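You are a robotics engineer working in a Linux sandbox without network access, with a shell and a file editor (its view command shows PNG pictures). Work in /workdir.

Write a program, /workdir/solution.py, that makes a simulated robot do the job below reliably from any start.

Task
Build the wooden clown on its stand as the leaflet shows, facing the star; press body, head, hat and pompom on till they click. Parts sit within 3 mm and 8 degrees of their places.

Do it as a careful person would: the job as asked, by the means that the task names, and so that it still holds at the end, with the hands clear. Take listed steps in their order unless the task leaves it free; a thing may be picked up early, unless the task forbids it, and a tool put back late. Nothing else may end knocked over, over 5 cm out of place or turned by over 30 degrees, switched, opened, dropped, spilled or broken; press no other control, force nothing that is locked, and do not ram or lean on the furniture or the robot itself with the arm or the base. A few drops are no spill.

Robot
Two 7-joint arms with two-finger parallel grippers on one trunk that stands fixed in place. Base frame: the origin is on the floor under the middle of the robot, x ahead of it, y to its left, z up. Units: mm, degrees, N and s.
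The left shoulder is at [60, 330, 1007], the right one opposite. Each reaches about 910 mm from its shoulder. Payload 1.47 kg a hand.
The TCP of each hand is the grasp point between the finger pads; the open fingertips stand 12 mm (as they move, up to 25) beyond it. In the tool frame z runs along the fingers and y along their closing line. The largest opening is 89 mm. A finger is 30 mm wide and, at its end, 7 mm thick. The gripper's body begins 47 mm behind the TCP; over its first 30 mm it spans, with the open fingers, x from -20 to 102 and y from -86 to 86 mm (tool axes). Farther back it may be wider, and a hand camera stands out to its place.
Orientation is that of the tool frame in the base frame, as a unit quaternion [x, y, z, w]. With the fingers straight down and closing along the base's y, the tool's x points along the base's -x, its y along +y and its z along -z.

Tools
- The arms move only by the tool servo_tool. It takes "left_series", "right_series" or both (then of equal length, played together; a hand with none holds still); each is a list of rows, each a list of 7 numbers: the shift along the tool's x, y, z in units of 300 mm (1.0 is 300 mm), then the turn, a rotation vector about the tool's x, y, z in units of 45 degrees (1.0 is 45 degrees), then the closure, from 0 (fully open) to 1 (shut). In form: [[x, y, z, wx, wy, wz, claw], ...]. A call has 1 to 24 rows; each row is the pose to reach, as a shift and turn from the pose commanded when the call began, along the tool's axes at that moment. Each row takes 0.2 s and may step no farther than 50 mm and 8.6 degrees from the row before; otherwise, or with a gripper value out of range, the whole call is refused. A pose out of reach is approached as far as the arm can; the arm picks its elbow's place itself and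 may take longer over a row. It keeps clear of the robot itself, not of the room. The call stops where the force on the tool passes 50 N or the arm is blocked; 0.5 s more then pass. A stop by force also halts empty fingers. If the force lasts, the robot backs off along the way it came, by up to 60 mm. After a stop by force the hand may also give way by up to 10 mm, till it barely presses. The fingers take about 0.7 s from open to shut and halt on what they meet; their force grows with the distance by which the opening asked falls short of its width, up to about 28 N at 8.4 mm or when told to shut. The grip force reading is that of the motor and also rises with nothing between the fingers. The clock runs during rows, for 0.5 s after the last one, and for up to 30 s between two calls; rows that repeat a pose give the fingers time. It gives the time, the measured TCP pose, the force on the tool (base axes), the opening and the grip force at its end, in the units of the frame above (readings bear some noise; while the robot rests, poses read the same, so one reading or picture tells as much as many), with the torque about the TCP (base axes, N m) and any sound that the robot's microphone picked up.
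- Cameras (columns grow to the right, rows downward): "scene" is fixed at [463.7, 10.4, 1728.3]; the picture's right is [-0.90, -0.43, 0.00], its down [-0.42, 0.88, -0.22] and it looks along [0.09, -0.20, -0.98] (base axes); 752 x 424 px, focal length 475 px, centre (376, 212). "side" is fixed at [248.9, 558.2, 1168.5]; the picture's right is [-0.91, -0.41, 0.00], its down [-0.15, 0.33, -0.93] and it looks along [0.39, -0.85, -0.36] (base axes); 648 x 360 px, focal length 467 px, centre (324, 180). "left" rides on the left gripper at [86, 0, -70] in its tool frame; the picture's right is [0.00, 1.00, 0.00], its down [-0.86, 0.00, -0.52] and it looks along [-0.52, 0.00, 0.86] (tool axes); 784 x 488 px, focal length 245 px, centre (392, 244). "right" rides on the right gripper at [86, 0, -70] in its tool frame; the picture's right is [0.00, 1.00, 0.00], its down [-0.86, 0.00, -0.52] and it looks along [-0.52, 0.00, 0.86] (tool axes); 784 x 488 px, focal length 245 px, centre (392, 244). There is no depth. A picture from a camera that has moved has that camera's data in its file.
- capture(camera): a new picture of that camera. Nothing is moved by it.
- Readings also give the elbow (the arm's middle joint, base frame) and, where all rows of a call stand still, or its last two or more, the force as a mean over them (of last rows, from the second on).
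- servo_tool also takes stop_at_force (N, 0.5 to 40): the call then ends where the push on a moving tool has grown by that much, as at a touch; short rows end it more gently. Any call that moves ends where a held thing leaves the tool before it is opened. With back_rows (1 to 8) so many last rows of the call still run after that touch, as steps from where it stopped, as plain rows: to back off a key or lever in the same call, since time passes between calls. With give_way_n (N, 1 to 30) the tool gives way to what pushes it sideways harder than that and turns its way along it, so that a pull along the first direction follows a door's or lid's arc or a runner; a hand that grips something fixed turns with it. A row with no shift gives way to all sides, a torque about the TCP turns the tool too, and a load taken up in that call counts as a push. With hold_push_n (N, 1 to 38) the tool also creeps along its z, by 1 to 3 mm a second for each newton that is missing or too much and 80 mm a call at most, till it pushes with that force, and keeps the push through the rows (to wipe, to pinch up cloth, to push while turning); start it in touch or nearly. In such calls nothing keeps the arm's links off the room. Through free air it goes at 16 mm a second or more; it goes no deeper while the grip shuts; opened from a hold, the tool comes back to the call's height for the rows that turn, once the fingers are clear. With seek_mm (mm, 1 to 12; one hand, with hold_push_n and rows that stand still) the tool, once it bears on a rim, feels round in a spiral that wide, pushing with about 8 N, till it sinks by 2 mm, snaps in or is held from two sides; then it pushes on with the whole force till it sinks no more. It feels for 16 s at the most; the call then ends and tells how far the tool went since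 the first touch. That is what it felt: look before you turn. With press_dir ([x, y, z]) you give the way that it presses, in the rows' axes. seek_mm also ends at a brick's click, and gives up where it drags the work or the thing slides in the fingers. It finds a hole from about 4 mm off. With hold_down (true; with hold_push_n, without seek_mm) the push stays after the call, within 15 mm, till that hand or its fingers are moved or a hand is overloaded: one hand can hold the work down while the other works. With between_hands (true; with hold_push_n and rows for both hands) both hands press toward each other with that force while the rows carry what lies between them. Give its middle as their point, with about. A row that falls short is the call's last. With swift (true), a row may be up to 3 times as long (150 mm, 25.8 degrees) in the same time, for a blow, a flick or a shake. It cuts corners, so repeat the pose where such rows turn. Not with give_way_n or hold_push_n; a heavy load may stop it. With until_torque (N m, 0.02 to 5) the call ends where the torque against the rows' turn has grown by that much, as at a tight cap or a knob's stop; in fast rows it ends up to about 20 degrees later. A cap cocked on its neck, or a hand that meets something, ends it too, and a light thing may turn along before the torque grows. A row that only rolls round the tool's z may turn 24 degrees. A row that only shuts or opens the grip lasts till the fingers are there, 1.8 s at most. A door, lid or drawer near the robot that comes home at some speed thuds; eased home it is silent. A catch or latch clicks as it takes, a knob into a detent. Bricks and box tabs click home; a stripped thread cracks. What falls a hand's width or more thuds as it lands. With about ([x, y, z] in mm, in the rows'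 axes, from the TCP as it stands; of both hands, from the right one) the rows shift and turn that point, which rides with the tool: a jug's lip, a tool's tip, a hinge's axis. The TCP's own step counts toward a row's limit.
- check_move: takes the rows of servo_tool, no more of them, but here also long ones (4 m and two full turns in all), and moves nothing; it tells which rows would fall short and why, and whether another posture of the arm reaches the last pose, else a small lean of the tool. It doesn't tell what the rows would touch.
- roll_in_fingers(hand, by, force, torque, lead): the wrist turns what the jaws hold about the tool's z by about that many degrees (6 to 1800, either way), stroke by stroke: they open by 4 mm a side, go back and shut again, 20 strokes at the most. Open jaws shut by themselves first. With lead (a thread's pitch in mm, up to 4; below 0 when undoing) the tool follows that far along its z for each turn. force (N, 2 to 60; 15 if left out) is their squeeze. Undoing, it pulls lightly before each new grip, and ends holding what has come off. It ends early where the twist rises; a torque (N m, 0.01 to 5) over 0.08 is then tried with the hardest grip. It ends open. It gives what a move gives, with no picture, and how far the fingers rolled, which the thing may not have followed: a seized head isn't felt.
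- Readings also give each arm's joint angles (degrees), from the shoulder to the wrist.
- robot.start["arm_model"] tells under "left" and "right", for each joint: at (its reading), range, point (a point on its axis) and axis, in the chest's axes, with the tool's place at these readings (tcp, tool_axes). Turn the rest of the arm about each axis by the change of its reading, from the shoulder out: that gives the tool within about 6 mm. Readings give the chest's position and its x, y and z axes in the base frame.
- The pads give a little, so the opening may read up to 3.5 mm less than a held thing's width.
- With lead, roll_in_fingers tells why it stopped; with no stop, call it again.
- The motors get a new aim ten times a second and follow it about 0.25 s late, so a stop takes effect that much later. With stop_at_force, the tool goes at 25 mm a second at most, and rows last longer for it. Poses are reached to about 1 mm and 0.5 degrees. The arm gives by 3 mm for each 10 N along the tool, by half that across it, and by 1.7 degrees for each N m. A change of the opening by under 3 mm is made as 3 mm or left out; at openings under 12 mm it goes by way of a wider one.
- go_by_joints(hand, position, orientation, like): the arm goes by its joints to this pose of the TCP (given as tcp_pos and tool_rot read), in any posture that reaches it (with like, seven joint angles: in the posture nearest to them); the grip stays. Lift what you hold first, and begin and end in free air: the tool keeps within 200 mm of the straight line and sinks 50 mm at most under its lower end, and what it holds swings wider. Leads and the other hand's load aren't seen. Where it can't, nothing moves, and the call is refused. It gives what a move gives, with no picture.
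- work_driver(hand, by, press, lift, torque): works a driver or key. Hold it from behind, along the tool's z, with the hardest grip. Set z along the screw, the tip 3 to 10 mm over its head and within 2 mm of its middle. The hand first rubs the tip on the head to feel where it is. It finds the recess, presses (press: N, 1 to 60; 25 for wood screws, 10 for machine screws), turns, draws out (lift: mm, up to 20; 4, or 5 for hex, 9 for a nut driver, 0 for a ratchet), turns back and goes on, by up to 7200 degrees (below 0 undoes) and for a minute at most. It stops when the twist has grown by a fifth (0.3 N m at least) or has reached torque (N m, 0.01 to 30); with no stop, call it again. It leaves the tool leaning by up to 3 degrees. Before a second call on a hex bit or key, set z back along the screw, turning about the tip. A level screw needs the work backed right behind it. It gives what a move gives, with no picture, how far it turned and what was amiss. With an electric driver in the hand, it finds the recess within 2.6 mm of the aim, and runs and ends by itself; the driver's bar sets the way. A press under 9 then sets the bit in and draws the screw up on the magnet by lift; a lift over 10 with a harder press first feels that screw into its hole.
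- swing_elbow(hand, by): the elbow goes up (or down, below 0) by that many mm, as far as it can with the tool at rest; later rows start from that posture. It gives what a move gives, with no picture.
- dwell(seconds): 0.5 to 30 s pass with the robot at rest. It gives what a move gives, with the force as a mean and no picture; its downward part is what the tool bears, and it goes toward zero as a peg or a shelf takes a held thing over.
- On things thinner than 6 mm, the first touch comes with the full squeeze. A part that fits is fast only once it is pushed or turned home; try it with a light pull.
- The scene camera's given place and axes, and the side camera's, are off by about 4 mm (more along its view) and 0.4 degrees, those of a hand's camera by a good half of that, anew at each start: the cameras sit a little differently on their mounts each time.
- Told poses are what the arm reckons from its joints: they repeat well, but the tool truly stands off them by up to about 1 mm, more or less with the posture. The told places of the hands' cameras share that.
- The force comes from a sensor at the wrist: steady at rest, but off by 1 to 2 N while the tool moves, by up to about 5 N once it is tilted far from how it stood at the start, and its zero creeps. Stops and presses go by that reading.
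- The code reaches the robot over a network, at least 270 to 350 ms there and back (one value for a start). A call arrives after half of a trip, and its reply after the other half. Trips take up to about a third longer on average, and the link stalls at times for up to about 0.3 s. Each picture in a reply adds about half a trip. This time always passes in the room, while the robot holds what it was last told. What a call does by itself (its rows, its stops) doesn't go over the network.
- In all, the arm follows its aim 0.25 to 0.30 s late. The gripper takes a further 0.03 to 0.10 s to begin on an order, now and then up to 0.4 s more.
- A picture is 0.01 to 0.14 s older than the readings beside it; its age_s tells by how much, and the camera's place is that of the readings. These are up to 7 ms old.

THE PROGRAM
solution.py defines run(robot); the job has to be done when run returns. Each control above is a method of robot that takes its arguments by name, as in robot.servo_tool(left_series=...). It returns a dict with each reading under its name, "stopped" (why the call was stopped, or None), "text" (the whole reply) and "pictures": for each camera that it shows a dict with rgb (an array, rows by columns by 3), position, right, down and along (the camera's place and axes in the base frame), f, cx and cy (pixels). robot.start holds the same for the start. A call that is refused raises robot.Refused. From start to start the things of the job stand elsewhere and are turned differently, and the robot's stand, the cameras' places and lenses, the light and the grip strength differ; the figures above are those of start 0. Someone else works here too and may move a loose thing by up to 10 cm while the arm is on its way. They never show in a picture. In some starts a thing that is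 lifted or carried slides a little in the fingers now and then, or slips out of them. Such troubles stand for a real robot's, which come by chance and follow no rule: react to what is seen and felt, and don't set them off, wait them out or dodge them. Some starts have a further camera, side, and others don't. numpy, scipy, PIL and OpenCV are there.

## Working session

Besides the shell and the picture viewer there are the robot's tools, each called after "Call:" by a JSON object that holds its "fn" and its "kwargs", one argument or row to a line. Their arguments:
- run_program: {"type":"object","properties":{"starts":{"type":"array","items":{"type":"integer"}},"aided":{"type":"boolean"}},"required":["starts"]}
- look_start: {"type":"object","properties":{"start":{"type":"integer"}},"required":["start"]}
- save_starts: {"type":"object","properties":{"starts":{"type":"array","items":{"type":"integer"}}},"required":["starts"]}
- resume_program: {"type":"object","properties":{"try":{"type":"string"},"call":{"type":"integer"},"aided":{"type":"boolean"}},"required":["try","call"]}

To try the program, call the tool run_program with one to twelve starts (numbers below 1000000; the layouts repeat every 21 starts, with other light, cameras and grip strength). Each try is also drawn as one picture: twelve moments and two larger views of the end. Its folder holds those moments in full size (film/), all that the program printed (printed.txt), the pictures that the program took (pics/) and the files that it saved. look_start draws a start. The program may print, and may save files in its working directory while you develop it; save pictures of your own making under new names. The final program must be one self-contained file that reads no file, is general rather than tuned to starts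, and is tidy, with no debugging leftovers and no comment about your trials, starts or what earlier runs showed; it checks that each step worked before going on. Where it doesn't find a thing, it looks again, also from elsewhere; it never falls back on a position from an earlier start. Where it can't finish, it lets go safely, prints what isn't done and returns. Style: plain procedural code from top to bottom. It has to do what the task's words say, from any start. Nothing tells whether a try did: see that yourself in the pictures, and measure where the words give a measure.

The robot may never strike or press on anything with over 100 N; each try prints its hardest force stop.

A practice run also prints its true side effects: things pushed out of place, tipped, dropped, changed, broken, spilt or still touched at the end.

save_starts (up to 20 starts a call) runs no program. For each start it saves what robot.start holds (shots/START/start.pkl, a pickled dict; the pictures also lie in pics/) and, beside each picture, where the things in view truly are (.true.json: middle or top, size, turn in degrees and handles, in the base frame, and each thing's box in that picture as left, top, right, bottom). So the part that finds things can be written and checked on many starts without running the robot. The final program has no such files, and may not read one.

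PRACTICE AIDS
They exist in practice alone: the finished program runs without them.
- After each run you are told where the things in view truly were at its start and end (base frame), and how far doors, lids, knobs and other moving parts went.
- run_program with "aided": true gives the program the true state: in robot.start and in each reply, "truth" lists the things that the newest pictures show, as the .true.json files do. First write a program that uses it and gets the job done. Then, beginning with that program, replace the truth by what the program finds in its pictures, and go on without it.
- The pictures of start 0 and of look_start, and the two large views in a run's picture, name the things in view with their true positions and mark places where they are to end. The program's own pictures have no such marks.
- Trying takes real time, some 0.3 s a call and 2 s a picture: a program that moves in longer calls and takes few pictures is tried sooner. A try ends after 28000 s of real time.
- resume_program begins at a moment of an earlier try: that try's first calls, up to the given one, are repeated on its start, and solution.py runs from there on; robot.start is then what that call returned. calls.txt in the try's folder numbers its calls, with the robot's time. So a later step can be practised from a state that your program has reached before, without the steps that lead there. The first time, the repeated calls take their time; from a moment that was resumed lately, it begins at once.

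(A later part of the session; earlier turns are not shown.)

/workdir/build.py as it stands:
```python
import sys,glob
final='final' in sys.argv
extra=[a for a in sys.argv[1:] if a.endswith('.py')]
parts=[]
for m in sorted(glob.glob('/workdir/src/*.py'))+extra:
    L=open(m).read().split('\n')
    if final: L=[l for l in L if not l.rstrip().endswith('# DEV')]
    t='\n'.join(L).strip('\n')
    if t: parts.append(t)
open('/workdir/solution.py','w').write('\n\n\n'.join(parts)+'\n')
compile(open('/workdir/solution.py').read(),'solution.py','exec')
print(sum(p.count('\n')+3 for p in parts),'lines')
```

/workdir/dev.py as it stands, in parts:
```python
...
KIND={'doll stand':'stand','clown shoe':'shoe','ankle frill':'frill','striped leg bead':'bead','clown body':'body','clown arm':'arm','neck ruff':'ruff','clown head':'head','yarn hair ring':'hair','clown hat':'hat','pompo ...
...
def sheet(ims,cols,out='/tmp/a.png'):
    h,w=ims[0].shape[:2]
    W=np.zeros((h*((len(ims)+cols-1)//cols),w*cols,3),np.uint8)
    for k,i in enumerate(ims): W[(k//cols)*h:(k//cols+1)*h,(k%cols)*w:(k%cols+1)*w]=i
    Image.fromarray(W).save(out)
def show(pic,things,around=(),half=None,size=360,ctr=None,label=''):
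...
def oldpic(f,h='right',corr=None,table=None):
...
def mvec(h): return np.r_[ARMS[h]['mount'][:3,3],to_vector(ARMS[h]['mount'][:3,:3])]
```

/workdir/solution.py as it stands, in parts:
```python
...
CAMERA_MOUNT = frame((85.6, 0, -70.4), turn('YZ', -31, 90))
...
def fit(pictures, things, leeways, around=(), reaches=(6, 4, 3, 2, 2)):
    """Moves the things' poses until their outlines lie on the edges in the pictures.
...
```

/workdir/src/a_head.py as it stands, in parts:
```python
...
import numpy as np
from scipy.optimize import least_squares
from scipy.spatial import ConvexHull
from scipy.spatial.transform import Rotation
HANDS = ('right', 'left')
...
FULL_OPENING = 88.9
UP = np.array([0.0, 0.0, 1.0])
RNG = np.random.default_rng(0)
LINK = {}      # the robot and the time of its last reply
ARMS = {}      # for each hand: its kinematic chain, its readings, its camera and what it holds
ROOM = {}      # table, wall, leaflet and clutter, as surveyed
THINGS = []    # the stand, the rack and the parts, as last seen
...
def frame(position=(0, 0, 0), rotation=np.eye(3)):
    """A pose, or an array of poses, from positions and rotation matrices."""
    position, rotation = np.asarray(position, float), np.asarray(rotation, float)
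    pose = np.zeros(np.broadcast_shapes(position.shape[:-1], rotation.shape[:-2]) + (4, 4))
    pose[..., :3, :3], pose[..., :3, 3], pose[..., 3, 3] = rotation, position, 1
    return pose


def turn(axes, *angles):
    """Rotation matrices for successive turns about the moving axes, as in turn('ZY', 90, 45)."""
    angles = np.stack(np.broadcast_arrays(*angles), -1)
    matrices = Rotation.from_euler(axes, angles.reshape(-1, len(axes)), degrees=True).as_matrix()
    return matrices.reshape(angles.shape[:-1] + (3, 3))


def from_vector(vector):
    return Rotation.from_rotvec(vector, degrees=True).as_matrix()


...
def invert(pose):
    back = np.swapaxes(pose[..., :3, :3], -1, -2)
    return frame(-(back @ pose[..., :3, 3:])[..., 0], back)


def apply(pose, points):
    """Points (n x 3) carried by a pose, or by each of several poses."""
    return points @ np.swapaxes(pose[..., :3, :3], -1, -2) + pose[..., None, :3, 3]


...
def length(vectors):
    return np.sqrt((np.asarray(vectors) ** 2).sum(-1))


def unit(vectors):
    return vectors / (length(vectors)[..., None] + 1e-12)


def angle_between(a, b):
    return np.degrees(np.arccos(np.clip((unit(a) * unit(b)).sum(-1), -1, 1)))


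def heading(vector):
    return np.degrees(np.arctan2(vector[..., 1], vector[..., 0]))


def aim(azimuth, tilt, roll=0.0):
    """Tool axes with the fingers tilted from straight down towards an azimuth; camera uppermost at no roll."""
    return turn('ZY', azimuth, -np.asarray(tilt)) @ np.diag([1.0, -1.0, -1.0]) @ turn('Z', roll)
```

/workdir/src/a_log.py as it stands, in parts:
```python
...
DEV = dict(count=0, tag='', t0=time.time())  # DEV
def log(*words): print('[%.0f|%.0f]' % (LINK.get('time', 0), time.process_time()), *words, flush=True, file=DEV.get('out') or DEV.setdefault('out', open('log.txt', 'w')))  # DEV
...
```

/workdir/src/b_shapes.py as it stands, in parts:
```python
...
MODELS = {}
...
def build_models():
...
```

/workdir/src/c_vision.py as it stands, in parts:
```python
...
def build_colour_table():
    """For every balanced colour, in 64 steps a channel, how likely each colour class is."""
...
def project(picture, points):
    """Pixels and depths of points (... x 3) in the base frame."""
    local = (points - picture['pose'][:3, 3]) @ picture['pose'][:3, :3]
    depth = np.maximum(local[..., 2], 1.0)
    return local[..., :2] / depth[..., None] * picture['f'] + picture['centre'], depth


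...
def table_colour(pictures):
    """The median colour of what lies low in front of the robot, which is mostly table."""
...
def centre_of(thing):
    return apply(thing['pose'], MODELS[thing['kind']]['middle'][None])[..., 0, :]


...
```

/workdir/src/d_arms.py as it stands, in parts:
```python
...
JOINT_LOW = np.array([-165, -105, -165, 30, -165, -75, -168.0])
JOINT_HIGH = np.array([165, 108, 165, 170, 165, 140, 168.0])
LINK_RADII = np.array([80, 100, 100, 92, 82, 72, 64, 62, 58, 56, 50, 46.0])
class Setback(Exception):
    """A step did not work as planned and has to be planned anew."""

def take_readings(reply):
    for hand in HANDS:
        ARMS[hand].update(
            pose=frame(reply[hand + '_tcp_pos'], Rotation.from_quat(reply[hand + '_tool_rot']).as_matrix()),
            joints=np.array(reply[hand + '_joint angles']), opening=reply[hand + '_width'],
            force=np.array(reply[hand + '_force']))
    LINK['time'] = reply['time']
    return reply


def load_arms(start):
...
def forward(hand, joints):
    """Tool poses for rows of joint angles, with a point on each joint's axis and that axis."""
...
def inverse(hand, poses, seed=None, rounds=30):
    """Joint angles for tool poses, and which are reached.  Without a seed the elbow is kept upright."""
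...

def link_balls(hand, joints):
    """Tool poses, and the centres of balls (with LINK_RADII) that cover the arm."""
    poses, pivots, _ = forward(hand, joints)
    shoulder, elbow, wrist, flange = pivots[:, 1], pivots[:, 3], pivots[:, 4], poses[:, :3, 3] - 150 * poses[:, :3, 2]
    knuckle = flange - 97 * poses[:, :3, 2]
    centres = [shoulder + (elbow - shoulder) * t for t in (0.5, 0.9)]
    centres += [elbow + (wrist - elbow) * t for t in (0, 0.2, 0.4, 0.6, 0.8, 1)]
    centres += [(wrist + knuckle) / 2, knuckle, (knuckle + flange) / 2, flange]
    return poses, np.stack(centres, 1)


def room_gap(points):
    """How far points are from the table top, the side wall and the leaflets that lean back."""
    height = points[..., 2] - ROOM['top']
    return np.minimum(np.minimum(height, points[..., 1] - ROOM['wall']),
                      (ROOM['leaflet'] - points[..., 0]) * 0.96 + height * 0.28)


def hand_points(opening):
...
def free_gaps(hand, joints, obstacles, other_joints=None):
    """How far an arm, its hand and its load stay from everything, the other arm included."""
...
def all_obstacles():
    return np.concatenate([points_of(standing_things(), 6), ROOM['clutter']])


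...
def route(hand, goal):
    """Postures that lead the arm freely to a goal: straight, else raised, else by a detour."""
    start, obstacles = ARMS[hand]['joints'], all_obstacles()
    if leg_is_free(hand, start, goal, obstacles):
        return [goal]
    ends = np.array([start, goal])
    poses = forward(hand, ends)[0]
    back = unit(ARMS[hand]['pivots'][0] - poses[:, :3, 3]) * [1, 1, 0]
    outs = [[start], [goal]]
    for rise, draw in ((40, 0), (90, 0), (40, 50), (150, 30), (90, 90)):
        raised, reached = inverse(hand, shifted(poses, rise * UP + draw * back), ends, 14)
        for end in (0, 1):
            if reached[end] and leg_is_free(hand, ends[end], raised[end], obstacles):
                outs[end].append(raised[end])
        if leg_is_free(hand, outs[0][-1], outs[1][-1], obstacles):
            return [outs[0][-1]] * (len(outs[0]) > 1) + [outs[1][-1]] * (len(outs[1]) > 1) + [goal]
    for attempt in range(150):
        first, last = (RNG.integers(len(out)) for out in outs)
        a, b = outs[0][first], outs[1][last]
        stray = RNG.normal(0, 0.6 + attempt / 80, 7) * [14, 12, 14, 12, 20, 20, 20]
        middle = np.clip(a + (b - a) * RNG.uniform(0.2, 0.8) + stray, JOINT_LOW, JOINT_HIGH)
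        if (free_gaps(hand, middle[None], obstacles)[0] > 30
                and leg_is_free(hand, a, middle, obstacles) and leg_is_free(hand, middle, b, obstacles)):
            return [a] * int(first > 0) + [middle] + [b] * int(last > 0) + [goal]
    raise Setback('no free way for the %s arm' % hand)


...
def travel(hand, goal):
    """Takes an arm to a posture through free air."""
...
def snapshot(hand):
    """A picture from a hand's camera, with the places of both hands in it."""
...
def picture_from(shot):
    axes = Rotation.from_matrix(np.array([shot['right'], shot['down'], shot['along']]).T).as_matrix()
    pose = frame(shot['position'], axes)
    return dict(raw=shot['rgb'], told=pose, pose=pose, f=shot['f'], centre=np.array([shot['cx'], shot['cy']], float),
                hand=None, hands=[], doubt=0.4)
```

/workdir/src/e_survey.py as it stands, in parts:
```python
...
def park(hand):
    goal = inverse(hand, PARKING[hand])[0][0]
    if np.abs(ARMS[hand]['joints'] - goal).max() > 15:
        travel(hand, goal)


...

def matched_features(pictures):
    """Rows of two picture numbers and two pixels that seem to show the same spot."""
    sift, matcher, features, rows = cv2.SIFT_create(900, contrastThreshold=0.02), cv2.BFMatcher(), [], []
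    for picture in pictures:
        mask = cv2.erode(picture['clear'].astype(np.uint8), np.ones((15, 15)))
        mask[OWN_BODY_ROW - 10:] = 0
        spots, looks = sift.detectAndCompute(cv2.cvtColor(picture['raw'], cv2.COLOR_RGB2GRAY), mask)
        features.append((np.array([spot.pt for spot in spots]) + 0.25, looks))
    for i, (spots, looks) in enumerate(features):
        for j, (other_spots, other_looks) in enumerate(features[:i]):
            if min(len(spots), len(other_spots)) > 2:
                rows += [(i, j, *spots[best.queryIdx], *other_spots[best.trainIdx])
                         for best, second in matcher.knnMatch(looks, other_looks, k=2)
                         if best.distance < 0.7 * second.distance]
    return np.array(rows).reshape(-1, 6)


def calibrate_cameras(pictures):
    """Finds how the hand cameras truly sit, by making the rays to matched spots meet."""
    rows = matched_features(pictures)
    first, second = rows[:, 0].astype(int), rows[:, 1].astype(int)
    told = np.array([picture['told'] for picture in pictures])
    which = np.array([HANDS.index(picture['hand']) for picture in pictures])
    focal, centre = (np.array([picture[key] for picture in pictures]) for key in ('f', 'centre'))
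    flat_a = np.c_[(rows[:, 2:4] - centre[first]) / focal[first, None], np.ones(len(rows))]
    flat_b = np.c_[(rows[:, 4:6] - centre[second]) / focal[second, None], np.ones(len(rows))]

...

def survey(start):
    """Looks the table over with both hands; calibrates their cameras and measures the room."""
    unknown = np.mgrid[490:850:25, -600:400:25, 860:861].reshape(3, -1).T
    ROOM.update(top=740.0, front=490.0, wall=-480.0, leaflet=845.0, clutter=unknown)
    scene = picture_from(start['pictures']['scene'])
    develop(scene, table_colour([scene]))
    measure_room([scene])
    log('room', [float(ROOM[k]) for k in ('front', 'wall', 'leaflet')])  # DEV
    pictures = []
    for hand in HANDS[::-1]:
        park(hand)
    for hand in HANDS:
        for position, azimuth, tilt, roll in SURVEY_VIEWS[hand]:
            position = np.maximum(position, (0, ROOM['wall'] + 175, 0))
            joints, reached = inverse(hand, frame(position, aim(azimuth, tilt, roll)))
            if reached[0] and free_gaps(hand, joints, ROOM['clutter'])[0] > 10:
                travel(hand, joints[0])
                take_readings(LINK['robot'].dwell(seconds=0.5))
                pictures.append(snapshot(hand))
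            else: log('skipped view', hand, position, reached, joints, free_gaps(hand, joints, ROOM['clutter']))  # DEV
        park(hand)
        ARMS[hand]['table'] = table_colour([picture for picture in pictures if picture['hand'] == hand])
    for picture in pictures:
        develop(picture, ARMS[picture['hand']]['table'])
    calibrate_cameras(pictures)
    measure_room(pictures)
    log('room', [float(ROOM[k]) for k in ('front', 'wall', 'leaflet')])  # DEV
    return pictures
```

```bash
cd /workdir; ls runs/004_start12 runs/005_start12 runs/006_start12 | grep -v json | tr '\n' ' '; cat >> dev.py <<'EOF'
def truepose(t,sign=1):
    R=turn('ZX',t['yaw'],sign*t['tilt']); k=t['kind']
    return frame(np.array(t['centre'])-R@MODELS[k]['middle'],R)
def load12(run,pat):
    ps=[]
    for f in sorted(glob.glob(f'/workdir/runs/{run}_start12/{pat}.png')):
        p=oldpic(f,table=TABLE12); p['told']=p['pose']; p['pose']=p['told']@ARMS['right']['mount']
        p['truth']=[dict(t,kind=KIND[t['name']]) for t in p['truth'] if t['name'] in KIND]
        ps.append(p)
    return ps
def init12():
    global TABLE12
    load_arms(pickle.load(open('/workdir/shots/12/start.pkl','rb')))
    TABLE12=table_colour([oldpic(f) for f in glob.glob('/workdir/runs/004_start12/*_0.png')])
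    ps=load12('004','*_0')[:8]
    fit(ps,[],[],reaches=(16,10,6,3,2),calibrate=True)
EOF
cat > /tmp/t3.py <<'EOF'
exec(open('/workdir/dev.py').read())
init12(); print(mvec('right'))
ims=[]
for kind,pats in [('body',[('005','body_side*'),('004','*body*')]),('head',[('005','head_side*'),('004','*head*')]),('arm',[('005','arm_side*')])]:
    ps=sum([load12(*p) for p in pats],[])
    print(kind,len(ps))
    cands=[t for t in ps[0]['truth'] if t['kind']==kind]
    t=min(cands,key=lambda t:length(project(ps[0],np.array(t['centre']))[0]-[392,300]))
    best=None
    for sg in (1,-1):
        th=dict(kind=kind,pose=truepose(t,sg))
        fit(ps,[th],[(np.eye(3),(2,2,1),(3,3,3))])
        if best is None or th['support']>best['support']: best=th
    print(t,best['support'],centre_of(best)-t['centre'])
    ims+=[show(p,[best],size=380) for p in ps[:5]]
sheet(ims,5)
EOF
python3 /tmp/t3.py
```

```text
runs/004_start12: arm4_0.png arm4_1.png arm8_0.png arm8_1.png bead7_0.png bead7_1.png body12_0.png body12_1.png cal0.png cal1.png cal2.png cal3.png cal4.png cal5.png cal6.png calls.txt film film.png frill2_0.png frill2_1.png frill6_0.png frill6_1.png grip0.png grip0_0.5.png grip0_0.75.png grip0_1.0.png grip1.png grip1_0.5.png grip1_0.75.png grip1_1.0.png grip2.png grip3.png hat14_0.png hat14_1.png head13_0.png head13_1.png own0_0.5.png own0_0.75.png own0_1.0.png own1_0.5.png own1_0.75.png own1_1.0.png pics pompom15_0.png pompom15_1.png printed.txt ring10_0.png ring10_1.png ruff9_0.png ruff9_1.png shoe1_0.png shoe1_1.png shoe5_0.png shoe5_1.png solution.py stand0_0.png stand0_1.png  runs/005_start12: arm_held0.png arm_held1.png arm_held2.png arm_pre.png arm_side0.png arm_side1.png arm_side2.png arm_side3.png arm_side4.png bead_held0.png bead_held1.png bead_held2.png bead_pre.png bead_side0.png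 bead_side1.png bead_side2.png bead_side3.png bead_side4.png body_held0.png body_held1.png body_held2.png body_pre.png body_side0.png body_side1.png body_side2.png body_side3.png body_side4.png calL10.png calL11.png calL12.png calL13.png calL7.png calL8.png calL9.png calR0.png calR1.png calR2.png calR3.png calR4.png calR5.png calR6.png calls.txt film film.png frill_held0.png frill_held1.png frill_held2.png frill_pre.png frill_side0.png frill_side1.png frill_side2.png frill_side3.png frill_side4.png head_held0.png head_held1.png head_held2.png head_pre.png head_side0.png head_side1.png head_side2.png head_side3.png head_side4.png pics pompom_held0.png pompom_held1.png pompom_held2.png pompom_pre.png pompom_side0.png pompom_side1.png pompom_side2.png pompom_side3.png pompom_side4.png printed.txt ring_held0.png ring_held1.png ring_held2.png ring_pre.png ring_side0.png ring_side1.png ring_side2.png ring_side3.png ring_side4.png ruff_held0.png ruff_held1.png ruff_held2.png ruff_pre.png ruff_side0.png ruff_side1.png ruff_side2.png ruff_side3.png ruff_side4.png shoe_held0.png shoe_held1.png shoe_held2.png shoe_pre.png shoe_side0.png shoe_side1.png shoe_side2.png shoe_side3.png shoe_side4.png solution.py  runs/006_start12: arm_held0.png arm_held1.png arm_held2.png arm_pre.png arm_side0.png arm_side1.png balloon_held0.png balloon_held1.png balloon_held2.png balloon_pre.png balloon_side0.png balloon_side1.png bead_held0.png bead_held1.png bead_held2.png bead_pre.png body_held0.png body_held1.png body_held2.png body_pre.png body_side0.png body_side1.png calL10.png calL11.png calL12.png calL7.png calL8.png calL9.png calR0.png calR1.png calR2.png calR3.png calR4.png calR5.png calR6.png calls.txt film film.png hat_held0.png hat_held1.png hat_held2.png hat_pre.png pics pompom_held0.png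 pompom_held1.png pompom_held2.png pompom_pre.png pompom_side0.png pompom_side1.png printed.txt ruff_held0.png ruff_held1.png ruff_held2.png ruff_pre.png shoe_held0.png shoe_held1.png shoe_held2.png shoe_pre.png shoe_side0.png shoe_side1.png solution.py stand0.png stand1.png stand2.png stand3.png stand4.png [ 1.6  -1.72 -1.88  0.04  0.04  0.04]
body 7
{'name': 'clown body', 'centre': [580.0, -122.0, 1000.0], 'size': [57.0, 38.0, 76.0], 'yaw': -30.0, 'tilt': 115, 'foot_top_z': [967.0, 1033.0], 'kind': 'body'} 0.22256099684602354 [-0.38  0.31  1.26]
head 7
{'name': 'clown head', 'centre': [579.0, -120.0, 1000.0], 'size': [46.0, 52.0, 60.0], 'yaw': 63.0, 'tilt': 107, 'foot_top_z': [958.0, 1041.0], 'kind': 'head'} 0.23281990124528465 [ 1.14 -2.46 -0.05]
arm 5
{'name': 'clown arm', 'centre': [613.0, -110.0, 745.0], 'size': [52.0, 16.0, 25.0], 'yaw': 32.0, 'tilt': 67, 'foot_top_z': [731.0, 760.0], 'kind': 'arm'} 0.0 [0. 0. 0.]
```

View /tmp/a.png

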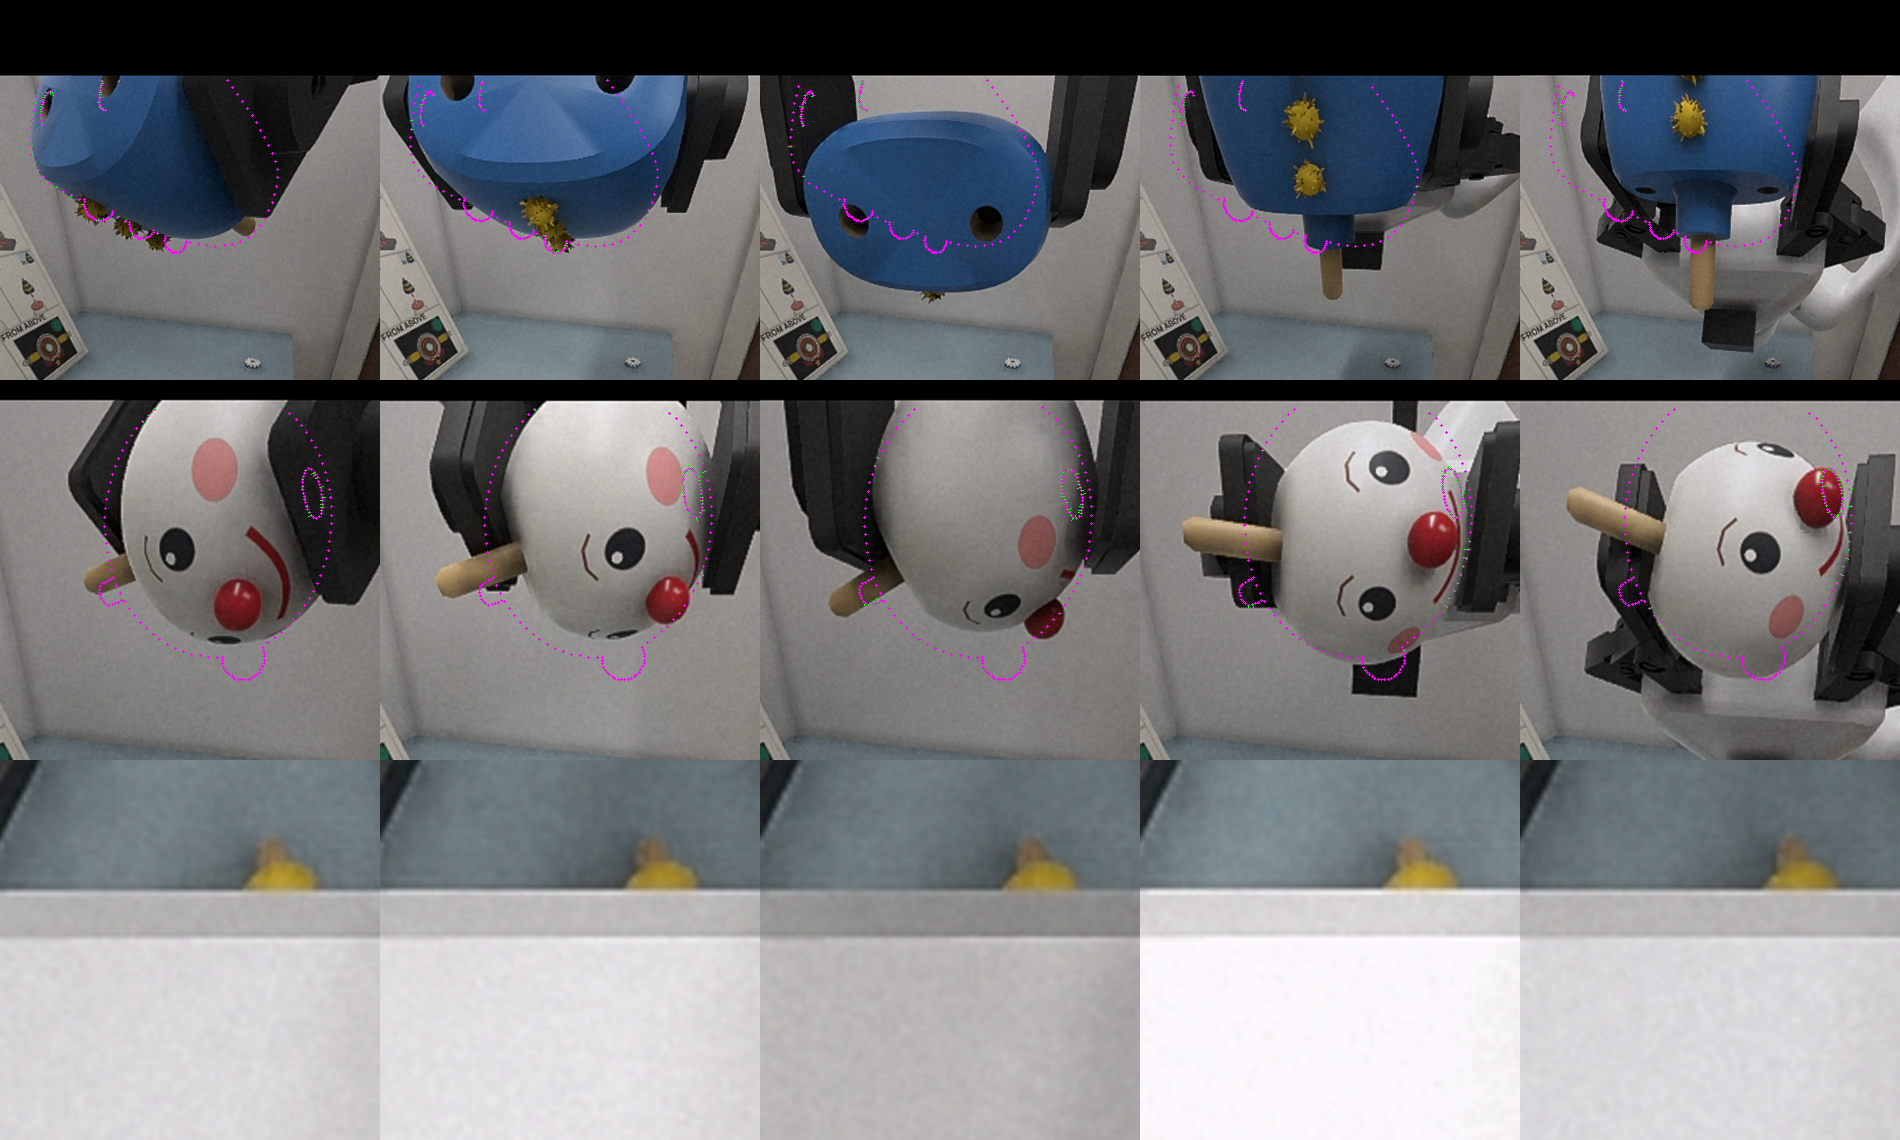

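```bash
cd /workdir; python3 - <<'EOF'
s=open('src/e_survey.py').read()
a=s.index('def matched_features'); b=s.index('def survey')
s=s[:a]+'''def vantages(hand, target, ideal, spread=1.0, count=500):
    """Tool poses and postures from which a hand's camera looks at a spot, roughly along an ideal direction."""
    ways = unit(unit(ideal) + RNG.normal(0, 0.22 * spread, (count, 3)))
    sights = unit(np.c_[RNG.uniform(-0.35, 0.35, count), RNG.uniform(-0.45, 0.05, count), np.ones(count)])
    squared = from_vector(unit(np.cross(sights, UP)) * angle_between(sights, UP)[:, None])
    axes = aim(heading(ways), angle_between(ways, -UP), RNG.uniform(-180, 180, count)) @ squared
    poses = frame(target - ways * RNG.uniform(105, 150 + 50 * spread, (count, 1)), axes) @ invert(CAMERA_MOUNT)
    poses = poses[room_gap(apply(poses, hand_points(FULL_OPENING)[::25])).min(1) > 12]
    joints, reached = inverse(hand, poses)
    return poses[reached], joints[reached]


def watch(hand, target, ideal, things=(), other_joints=None):
    """Takes a hand to a free place from which it sees a spot and some things well."""
    obstacles = all_obstacles()
    for spread in (1.0, 2.5):
        poses, joints = vantages(hand, target, ideal, spread)
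        eyes = (poses @ CAMERA_MOUNT)[:, :3, 3]
        costs = (angle_between(target - eyes, ideal) / 25 + length(target - eyes) / 60
                 + np.abs(joints - ARMS[hand]['joints']).max(1) / 120 + strain(joints))
        for i in np.argsort(costs)[:60]:
            if min(free_gaps(hand, joints[i][None], obstacles, posture)[0] for posture in (None, other_joints)) > 18:
                try:
                    return travel(hand, joints[i])
                except NoWay:
                    continue
    raise NoWay('the %s hand finds no place to look from' % hand)


'''+s[b:]
s=s.replace("    calibrate_cameras(pictures)\n","    fit(pictures, [], [], reaches=(16, 10, 6, 3, 2), calibrate=True)\n")
open('src/e_survey.py','w').write(s)
s=open('src/d_arms.py').read()
s=s.replace('''def take_readings''','''class NoWay(Setback):
    """An arm was not moved, as no free way was found for it."""


def take_readings''')
s=s.replace("raise Setback('no free way","raise NoWay('no free way")
s=s.replace('''def link_balls''','''def strain(joints):
    """Grows from nothing as postures near a joint's limit or a straight arm."""
    slack = np.minimum(joints - JOINT_LOW, JOINT_HIGH - joints)
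    return (np.maximum(0, 1 - slack / 20) ** 2).sum(-1)


def link_balls''')
s=s.replace("hand=None, hands=[], doubt=0.4)","hand=None, hands=[])")
open('src/d_arms.py','w').write(s)
s=open('src/a_head.py').read()
s=s.replace("from scipy.optimize import least_squares\n","")
open('src/a_head.py','w').write(s)
EOF
cat > x_collect.py <<'EOF'
KIND={'doll stand':'stand','clown shoe':'shoe','ankle frill':'frill','striped leg bead':'bead','clown body':'body','clown arm':'arm','neck ruff':'ruff','clown head':'head','yarn hair ring':'hair','clown hat':'hat','pompom':'pompom','wooden balloon':'balloon'}
def run(robot):
    LINK['robot']=robot
    build_models(); build_colour_table(); load_arms(robot.start)
    survey(robot.start)
    truth={}
    for f in range(1,DEV['count']+1):
        for t in pickle.load(open('p%03d.pkl'%f,'rb'))['truth']:
            if t['name'] in KIND: truth[(t['name'],tuple(t['centre']))]=t
    for t in truth.values():
        k=KIND[t['name']]; R=turn('ZX',t['yaw'],t['tilt'])
        THINGS.append(dict(kind=k,pose=frame(np.array(t['centre'])-R@MODELS[k]['middle'],R)))
    y=[t for t in THINGS if t['kind']=='balloon'][0]['pose'][1,3]
    ROOM['clutter']=np.r_[np.mgrid[490:850:20, y+60:y+400:20, 845:846].reshape(3,-1).T, np.mgrid[540:740:15,y-20:y+21:20,757:758].reshape(3,-1).T]
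    for hand in HANDS:
        done=set()
        for t in sorted(THINGS,key=lambda t:t['pose'][1,3]):
            c=centre_of(t)
            if (hand=='right' and c[1]>y) or (hand=='left' and c[1]<-200) or t['kind'] in done: continue
            done.add(t['kind'])
            base=heading(c-ARMS[hand]['pivots'][0])
            for az,el in ((-60,15),(0,12),(65,20),(RNG.uniform(-30,30),60))[:4 if hand=='right' else 3]:
                ideal=aim(base+az,90-el)[:,2]
                try:
                    watch(hand,c,ideal)
                except Setback as e:
                    log(e); continue
                take_readings(robot.dwell(seconds=0.5))
                DEV['tag']=t['kind']
                snapshot(hand)
        park(hand)
EOF
python3 build.py x_collect.py
```

```text
1142 lines
```

Call:
{"fn": "run_program", "kwargs": {
  "starts": [0,7],
  "aided": true
}}

```text
start 0: the program ran to its end; ended at 707 s after 445 calls; force stops 0; side effects: none; picture: runs/009_start0/film.png
truly, at the start (base frame, mm): doll stand middle [660.0, -175.0, 777.0], turned -168.0 degrees; clown shoe middle [775.0, -90.0, 747.0], turned 135.0 degrees; ankle frill middle [559.0, -165.0, 744.0], turned 176.0 degrees; striped leg bead middle [650.0, 77.0, 752.0], turned -154.0 degrees; clown arm middle [504.0, -75.0, 745.0], turned -81.0 degrees; clown shoe middle [739.0, -407.0, 747.0], turned 143.0 degrees; ankle frill middle [565.0, -252.0, 744.0], turned 79.0 degrees; striped leg bead middle [513.0, -242.0, 752.0], turned -79.0 degrees; clown arm middle [568.0, 100.0, 745.0], turned 151.0 degrees; neck ruff middle [546.0, -413.0, 744.0], turned -92.0 degrees; yarn hair ring middle [740.0, -287.0, 744.0], turned -79.0 degrees; wooden balloon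 middle [725.0, 17.0, 801.0], turned -90.0 degrees; clown body middle [677.0, -62.0, 759.0], turned 81.0 degrees; clown head middle [631.0, -269.0, 756.0], turned 119.0 degrees; clown hat middle [541.0, -330.0, 756.0], turned 13.0 degrees; pompom middle [663.0, -442.0, 748.0], turned -4.0 degrees
truly, at the end (base frame, mm): doll stand middle [660.0, -175.0, 777.0], turned -168.0 degrees; clown shoe middle [775.0, -90.0, 747.0], turned 135.0 degrees; ankle frill middle [559.0, -165.0, 744.0], turned 176.0 degrees; striped leg bead middle [650.0, 77.0, 752.0], turned -154.0 degrees; clown arm middle [504.0, -75.0, 745.0], turned -81.0 degrees; clown shoe middle [739.0, -407.0, 747.0], turned 143.0 degrees; ankle frill middle [565.0, -252.0, 744.0], turned 79.0 degrees; striped leg bead middle [513.0, -242.0, 752.0], turned -79.0 degrees; clown arm middle [568.0, 100.0, 745.0], turned 151.0 degrees; neck ruff middle [546.0, -413.0, 744.0], turned -92.0 degrees; yarn hair ring middle [740.0, -287.0, 744.0], turned -79.0 degrees; wooden balloon middle [725.0, 17.0, 801.0], turned -90.0 degrees; clown body middle [677.0, -62.0, 759.0], turned 81.0 degrees; clown head middle [594.0, -388.0, 765.0], turned -15.0 degrees; clown hat middle [541.0, -330.0, 756.0], turned 13.0 degrees; pompom middle [663.0, -442.0, 748.0], turned -4.0 degrees

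start 7: the program ran to its end; ended at 713 s after 438 calls; force stops 0; side effects: none; picture: runs/009_start7/film.png
truly, at the start (base frame, mm): doll stand middle [631.0, -70.0, 777.0], turned 158.0 degrees; clown shoe middle [518.0, -112.0, 747.0], turned -65.0 degrees; ankle frill middle [632.0, -171.0, 744.0], turned -98.0 degrees; striped leg bead middle [592.0, 30.0, 752.0], turned -10.0 degrees; clown arm middle [530.0, 112.0, 745.0], turned -9.0 degrees; clown shoe middle [768.0, -54.0, 747.0], turned -170.0 degrees; ankle frill middle [755.0, -305.0, 744.0], turned 45.0 degrees; striped leg bead middle [781.0, -168.0, 752.0], turned -26.0 degrees; clown arm middle [639.0, 124.0, 750.0], turned 70.0 degrees; neck ruff middle [527.0, -270.0, 744.0], turned -81.0 degrees; yarn hair ring middle [539.0, -342.0, 744.0], turned -176.0 degrees; wooden balloon middle [725.0, 67.0, 801.0], turned -90.0 degrees; clown body middle [790.0, 21.0, 759.0], turned -2.0 degrees; clown head middle [606.0, -265.0, 756.0], turned 174.0 degrees; clown hat middle [705.0, -173.0, 756.0], turned 108.0 degrees; pompom middle [715.0, -390.0, 748.0], turned -99.0 degrees
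truly, at the end (base frame, mm): doll stand middle [631.0, -70.0, 777.0], turned 158.0 degrees; clown shoe middle [518.0, -112.0, 747.0], turned -65.0 degrees; ankle frill middle [632.0, -171.0, 744.0], turned -98.0 degrees; striped leg bead middle [592.0, 30.0, 752.0], turned -10.0 degrees; clown arm middle [530.0, 112.0, 745.0], turned -9.0 degrees; clown shoe middle [768.0, -54.0, 747.0], turned -170.0 degrees; ankle frill middle [755.0, -305.0, 744.0], turned 45.0 degrees; striped leg bead middle [781.0, -168.0, 752.0], turned -26.0 degrees; clown arm middle [639.0, 124.0, 750.0], turned 70.0 degrees; neck ruff middle [527.0, -270.0, 744.0], turned -81.0 degrees; yarn hair ring middle [539.0, -342.0, 744.0], turned -176.0 degrees; wooden balloon middle [725.0, 67.0, 801.0], turned -90.0 degrees; clown body middle [790.0, 21.0, 759.0], turned -2.0 degrees; clown head middle [606.0, -265.0, 756.0], turned 174.0 degrees; clown hat middle [705.0, -173.0, 756.0], turned 108.0 degrees; pompom middle [715.0, -390.0, 748.0], turned -99.0 degrees
```

```bash
cd /workdir; python3 - <<'EOF'
import pickle,glob
last=None
for f in sorted(glob.glob('runs/009_start0/p0*.pkl')):
    s=pickle.load(open(f,'rb'))
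    h=[t for t in s['truth'] if t['name']=='clown head']
    if h and (h[0]['centre'],h[0]['tilt'])!=last:
        last=(h[0]['centre'],h[0]['tilt']); print(f,s['time'],s['tag'],s['hand'],h[0]['centre'],h[0]['tilt'],h[0]['yaw'],s['arms']['right']['pose'][:3,3].round())
EOF
grep -v "hop\|picture" runs/009_start0/log.txt | cut -c1-200 | head -20; grep -c hop runs/009_start0/log.txt;  grep -v "hop\|picture" runs/009_start7/log.txt | cut -c1-200| head; tail -2 runs/009_start7/log.txt; head -c 600 runs/009_start0/printed.txt; sed -n 60,64p runs/009_start0/calls.txt | cut -c1-300
```

```text
runs/009_start0/p001.pkl 13.6  right [631.0, -269.0, 756.0] 116 119.0 [ 560. -340.  905.]
runs/009_start0/p024.pkl 196.0 ruff right [592.0, -384.0, 766.0] 55 -18.0 [ 542. -345.  781.]
runs/009_start0/p025.pkl 205.5 hat right [594.0, -388.0, 765.0] 64 -15.0 [ 513. -343.  829.]
[0|1] room [488.0, -588.0, 842.0]
[89|3] room [496.0, -588.0, 854.0]
[697|23] the left hand finds no place to look from
[697|23] the left hand finds no place to look from
287
[0|1] room [496.0, -536.0, 850.0]
[91|3] room [496.0, -540.0, 854.0]
[176|5] time: 175.9
left_tcp_pos: [500.1, 320.1, 1060.0]
left_tool_rot: [0.976, 0.0, 0.216, -0.001]
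left_force: [-0.2, 0.2, 0.2]
left_moment: [-0.03, 0.0, -0.02]
left_width: 88.7
left_grasp_force: 0.0
left_joint angles: [1.3, -26.0, 0.2, 135.5, -1.0, 45.7, 2.1]
[711|21] hop left [ 500.  320. 1100.] q [  1. -27.   0. 129.  -1.  52.   2.] dq [ 0. -0. -0.  0. -0. -0.  0.] None
[712|21] hop left [ 500.  320. 1060.] q [  1. -26.   0. 136.  -1.  45.   2.] dq [ 0. -0. -0.  0. -0. -0.  0.] None
60 88.8 s go_by_joints
61 90.5 s go_by_joints
62 93.0 s go_by_joints
63 94.1 s go_by_joints
64 95.5 s dwell
```

```bash
cd /workdir; grep -n "^\[1[789][0-9]" runs/009_start0/log.txt | cut -c1-170; grep -B3 -A22 "^\[176|5\] time" runs/009_start7/log.txt | cut -c1-250 | grep -v "^left_"; python3 - <<'EOF'
exec(open('/workdir/dev.py').read())
sheet([np.array(Image.open(f'runs/009_start0/p0{i}.png').convert('RGB'))[::1,::1] for i in (23,24)],2)
EOF
```

```text
93:[170|5] hop right [ 505.2 -294.1  857.1] q [ 44.  -5. -42. 150. -26.  11. -87.] dq [-3.  0.  4. -0.  0.  0. -0.] None
94:[172|5] hop right [ 507.3 -357.6  813.1] q [  62.   10.  -63.  151.   -2.    2. -118.] dq [-2. -1.  1. -0. -4.  0.  3.] None
95:[173|5] hop right [ 527.5 -448.1  887.2] q [  84.   25.  -87.  152.   22.   -7. -148.] dq [ 0. -0. -1.  0. -5. -0.  4.] None
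96:[175|5] hop right [ 527.5 -448.1  797.2] q [  50.   32.  -53.  152.   12.  -23. -134.] dq [-1. -0.  1. -0.  1. -0. -1.] None
97:[176|5] picture p022 right ruff
98:[179|5] hop right [ 527.7 -447.1  887.3] q [  84.   25.  -86.  152.   24.   -7. -150.] dq [ 0. -0. -1.  0. -4. -0.  3.] None
99:[182|5] hop right [ 465.2 -441.3  790.5] q [ 34.   8. -42. 150.  59.   8. -66.] dq [-2. -0.  2.  0. -1. -1.  1.] None
100:[184|5] hop right [ 519.4 -408.6  903.7] q [-16.  -8.   3. 147.  97.  23.  15.] dq [ 1.  0. -1. -0. -0. -0.  0.] None
101:[186|5] hop right [ 519.4 -408.6  813.7] q [-16.   8.   2. 144. 120.  28. -12.] dq [ 1. -0. -1.  0. -0. -0.  0.] None
102:[187|5] picture p023 right ruff
103:[189|5] hop right [ 519.9 -407.9  854. ] q [-15.   1.   2. 145. 111.  25.  -1.] dq [ 0.  0. -0. -0.  0. -0. -0.] None
104:[191|5] hop right [ 534.  -357.7  838.1] q [-10.   6.   1. 138.  59.  28.  53.] dq [-1. -0.  1.  0.  0. -0. -0.] None
105:[193|5] hop right [ 541.  -345.9  819.6] q [ -4.  12.   1. 132.   7.  30. 106.] dq [ 1.  0. -1. -0.  0. -0. -0.] None
106:[195|5] hop right [ 541.  -345.9  779.6] q [ -4.  17.   2. 132.   8.  24. 105.] dq [ 2. -0. -1.  0.  0. -0. -0.] None
107:[196|6] picture p024 right ruff
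108:[198|6] hop right [ 541.6 -345.3  871.5] q [ -2.   5.  -1. 130.   6.  38. 107.] dq [-0.  0.  0. -0. -0.  0. -0.] None
[172|5] hop right [ 737.9 -355.   825.2] q [   4.   35.   -8.  109.  -14.    1. -121.] dq [-2. -0.  1. -1. -7.  1.  6.] None
[174|5] hop right [ 741.1 -378.   896.6] q [ -31.   31.   27.  113.  -11.   -3. -155.] dq [-2.  1.  1. -0. -7.  1.  6.] None
[176|5] hop right [ 741.1 -378.   806.6] q [ -25.   42.   19.  111.  -11.  -13. -157.] dq [-1. -6.  2.  1. -8.  5. 10.] stopped (right hand): the arm was blocked (forearm on something outside); the commanded pose is now the measured one
[176|5] time: 175.9
right_tcp_pos: [743.4, -358.3, 857.6]
right_tool_rot: [0.211, 0.902, 0.141, 0.35]
right_force: [-0.5, 0.3, 0.0]
right_moment: [-0.04, -0.04, -0.03]
right_width: 88.7
right_grasp_force: 0.2
right_joint angles: [-25.7, 35.8, 21.2, 112.1, -19.0, -8.5, -146.8]
right_elbow: [258.1, -404.1, 1215.8]
the right forearm leant on something, up to 64 N
chest position: [0.1, -0.0, 1006.8]
chest axes: [[1.0, 0.0, 0.0], [0.0, 1.0, 0.0], [0.0, 0.0, 1.0]]
hardest press of base, trunk or arm so far: 35 N
stops so far: 1
stopped (right hand): the arm was blocked (forearm on something outside); the commanded pose is now the measured one
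```

View /tmp/a.png

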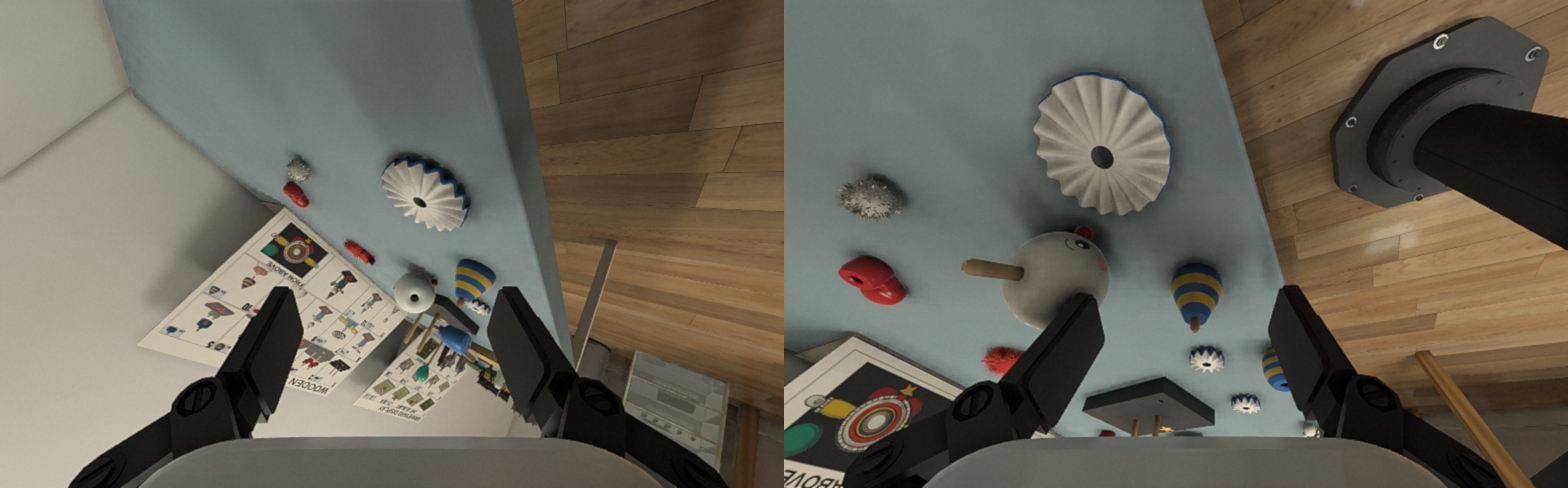

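```bash
cd /workdir; python3 - <<'EOF'
exec(open('/workdir/dev.py').read())
load_arms(pickle.load(open('shots/7/start.pkl','rb')))
q=np.array([[-25.7, 35.8, 21.2, 112.1, -19.0, -8.5, -146.8],[-31,31,27,113,-11,-3,-155],[4,35,-8,109,-14,1,-121]])
P,B=link_balls('right',q)
print(np.c_[B[0],LINK_RADII,B[0][:,1]-LINK_RADII].round()); print((B[:,:,1]-LINK_RADII).min(1)); print(forward('right',q)[1][0])
print(os.listdir('runs/009_start7/film'),os.listdir('shots/7/pics'))
a=np.array(Image.open('shots/7/pics/000_scene.png').convert('RGB'))
f=sorted(glob.glob('runs/009_start7/film/*'))
b=np.array(Image.open(f[3]).convert('RGB'))
sheet([a,cv2.resize(b,a.shape[1::-1])],2)
EOF
```

```text
[[ 159. -367. 1111.   80. -447.]
 [ 239. -397. 1195.  100. -497.]
 [ 259. -404. 1216.  100. -504.]
 [ 311. -402. 1169.   92. -494.]
 [ 363. -399. 1122.   82. -481.]
 [ 415. -396. 1075.   72. -468.]
 [ 467. -393. 1028.   64. -457.]
 [ 519. -391.  981.   62. -453.]
 [ 546. -388. 1007.   58. -446.]
 [ 573. -385. 1034.   56. -441.]
 [ 606. -380.  999.   50. -430.]
 [ 640. -375.  964.   46. -421.]]
[-504.46 -507.96 -423.37]
[[  60.1  -330.   1006.8 ]
 [  60.1  -330.   1006.8 ]
 [ 214.51 -404.3  1244.45]
 [ 258.55 -404.46 1215.8 ]
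 [ 518.93 -390.71  980.53]
 [ 518.93 -390.71  980.53]
 [ 640.03 -374.58  964.2 ]]
['07_289s.png', '11_713s.png', '09_497s.png', '02_65s.png', '03_91s.png', '10_648s.png', '06_232s.png', '05_164s.png', '00_0s.png', '08_400s.png', '01_26s.png', '04_130s.png'] ['000_scene.png', '000_left.json', '000_left.png', '000_side.true.json', '000_scene.json', '000_scene.true.json', '000_right.true.json', '000_right.png', '000_left.true.json', '000_side.json', '000_right.json', '000_side.png']
```

View /tmp/a.png

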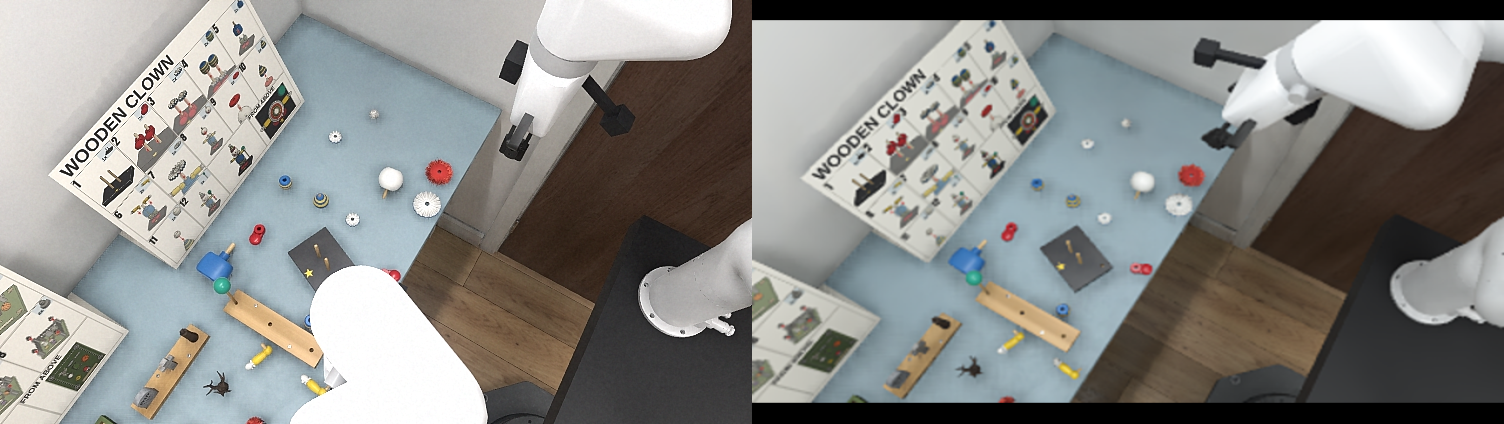

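```bash
cd /workdir; python3 - <<'EOF'
exec(open('/workdir/dev.py').read())
ims=[]
for n in (7,0,14):
    st=pickle.load(open(f'shots/{n}/start.pkl','rb'))
    p=picture_from(st['pictures']['scene'])
    xs,ys=np.arange(-100,600,1.25),np.arange(-750,-350,1.25)
    P=np.stack(np.broadcast_arrays(xs[None,:],ys[:,None],0.),-1)
    uv=project(p,P)[0].astype(np.float32)-.5
    im=cv2.remap(p['raw'],uv,None,cv2.INTER_CUBIC); im=(255*(im/255)**0.6).astype(np.uint8)
    for y in range(-700,-350,50): cv2.putText(im,str(y),(0,int((y+750)/1.25)+4),0,0.4,(255,0,0)); im[int((y+750)/1.25),40::8]=(255,0,0)
    for x in range(0,600,100): cv2.putText(im,str(x),(int((x+100)/1.25),12),0,0.4,(255,0,0)); im[::8,int((x+100)/1.25)]=(255,0,0)
    ims.append(im)
for f in ('009_start7/p002','008_start14/p002','008_start10/p002'):
    im=np.array(Image.open(f'runs/{f}.png').convert('RGB'))[100:420,:560]; ims.append((255*(im/255)**0.6).astype(np.uint8))
sheet(ims,3)
EOF
```

```text
(no output)
```

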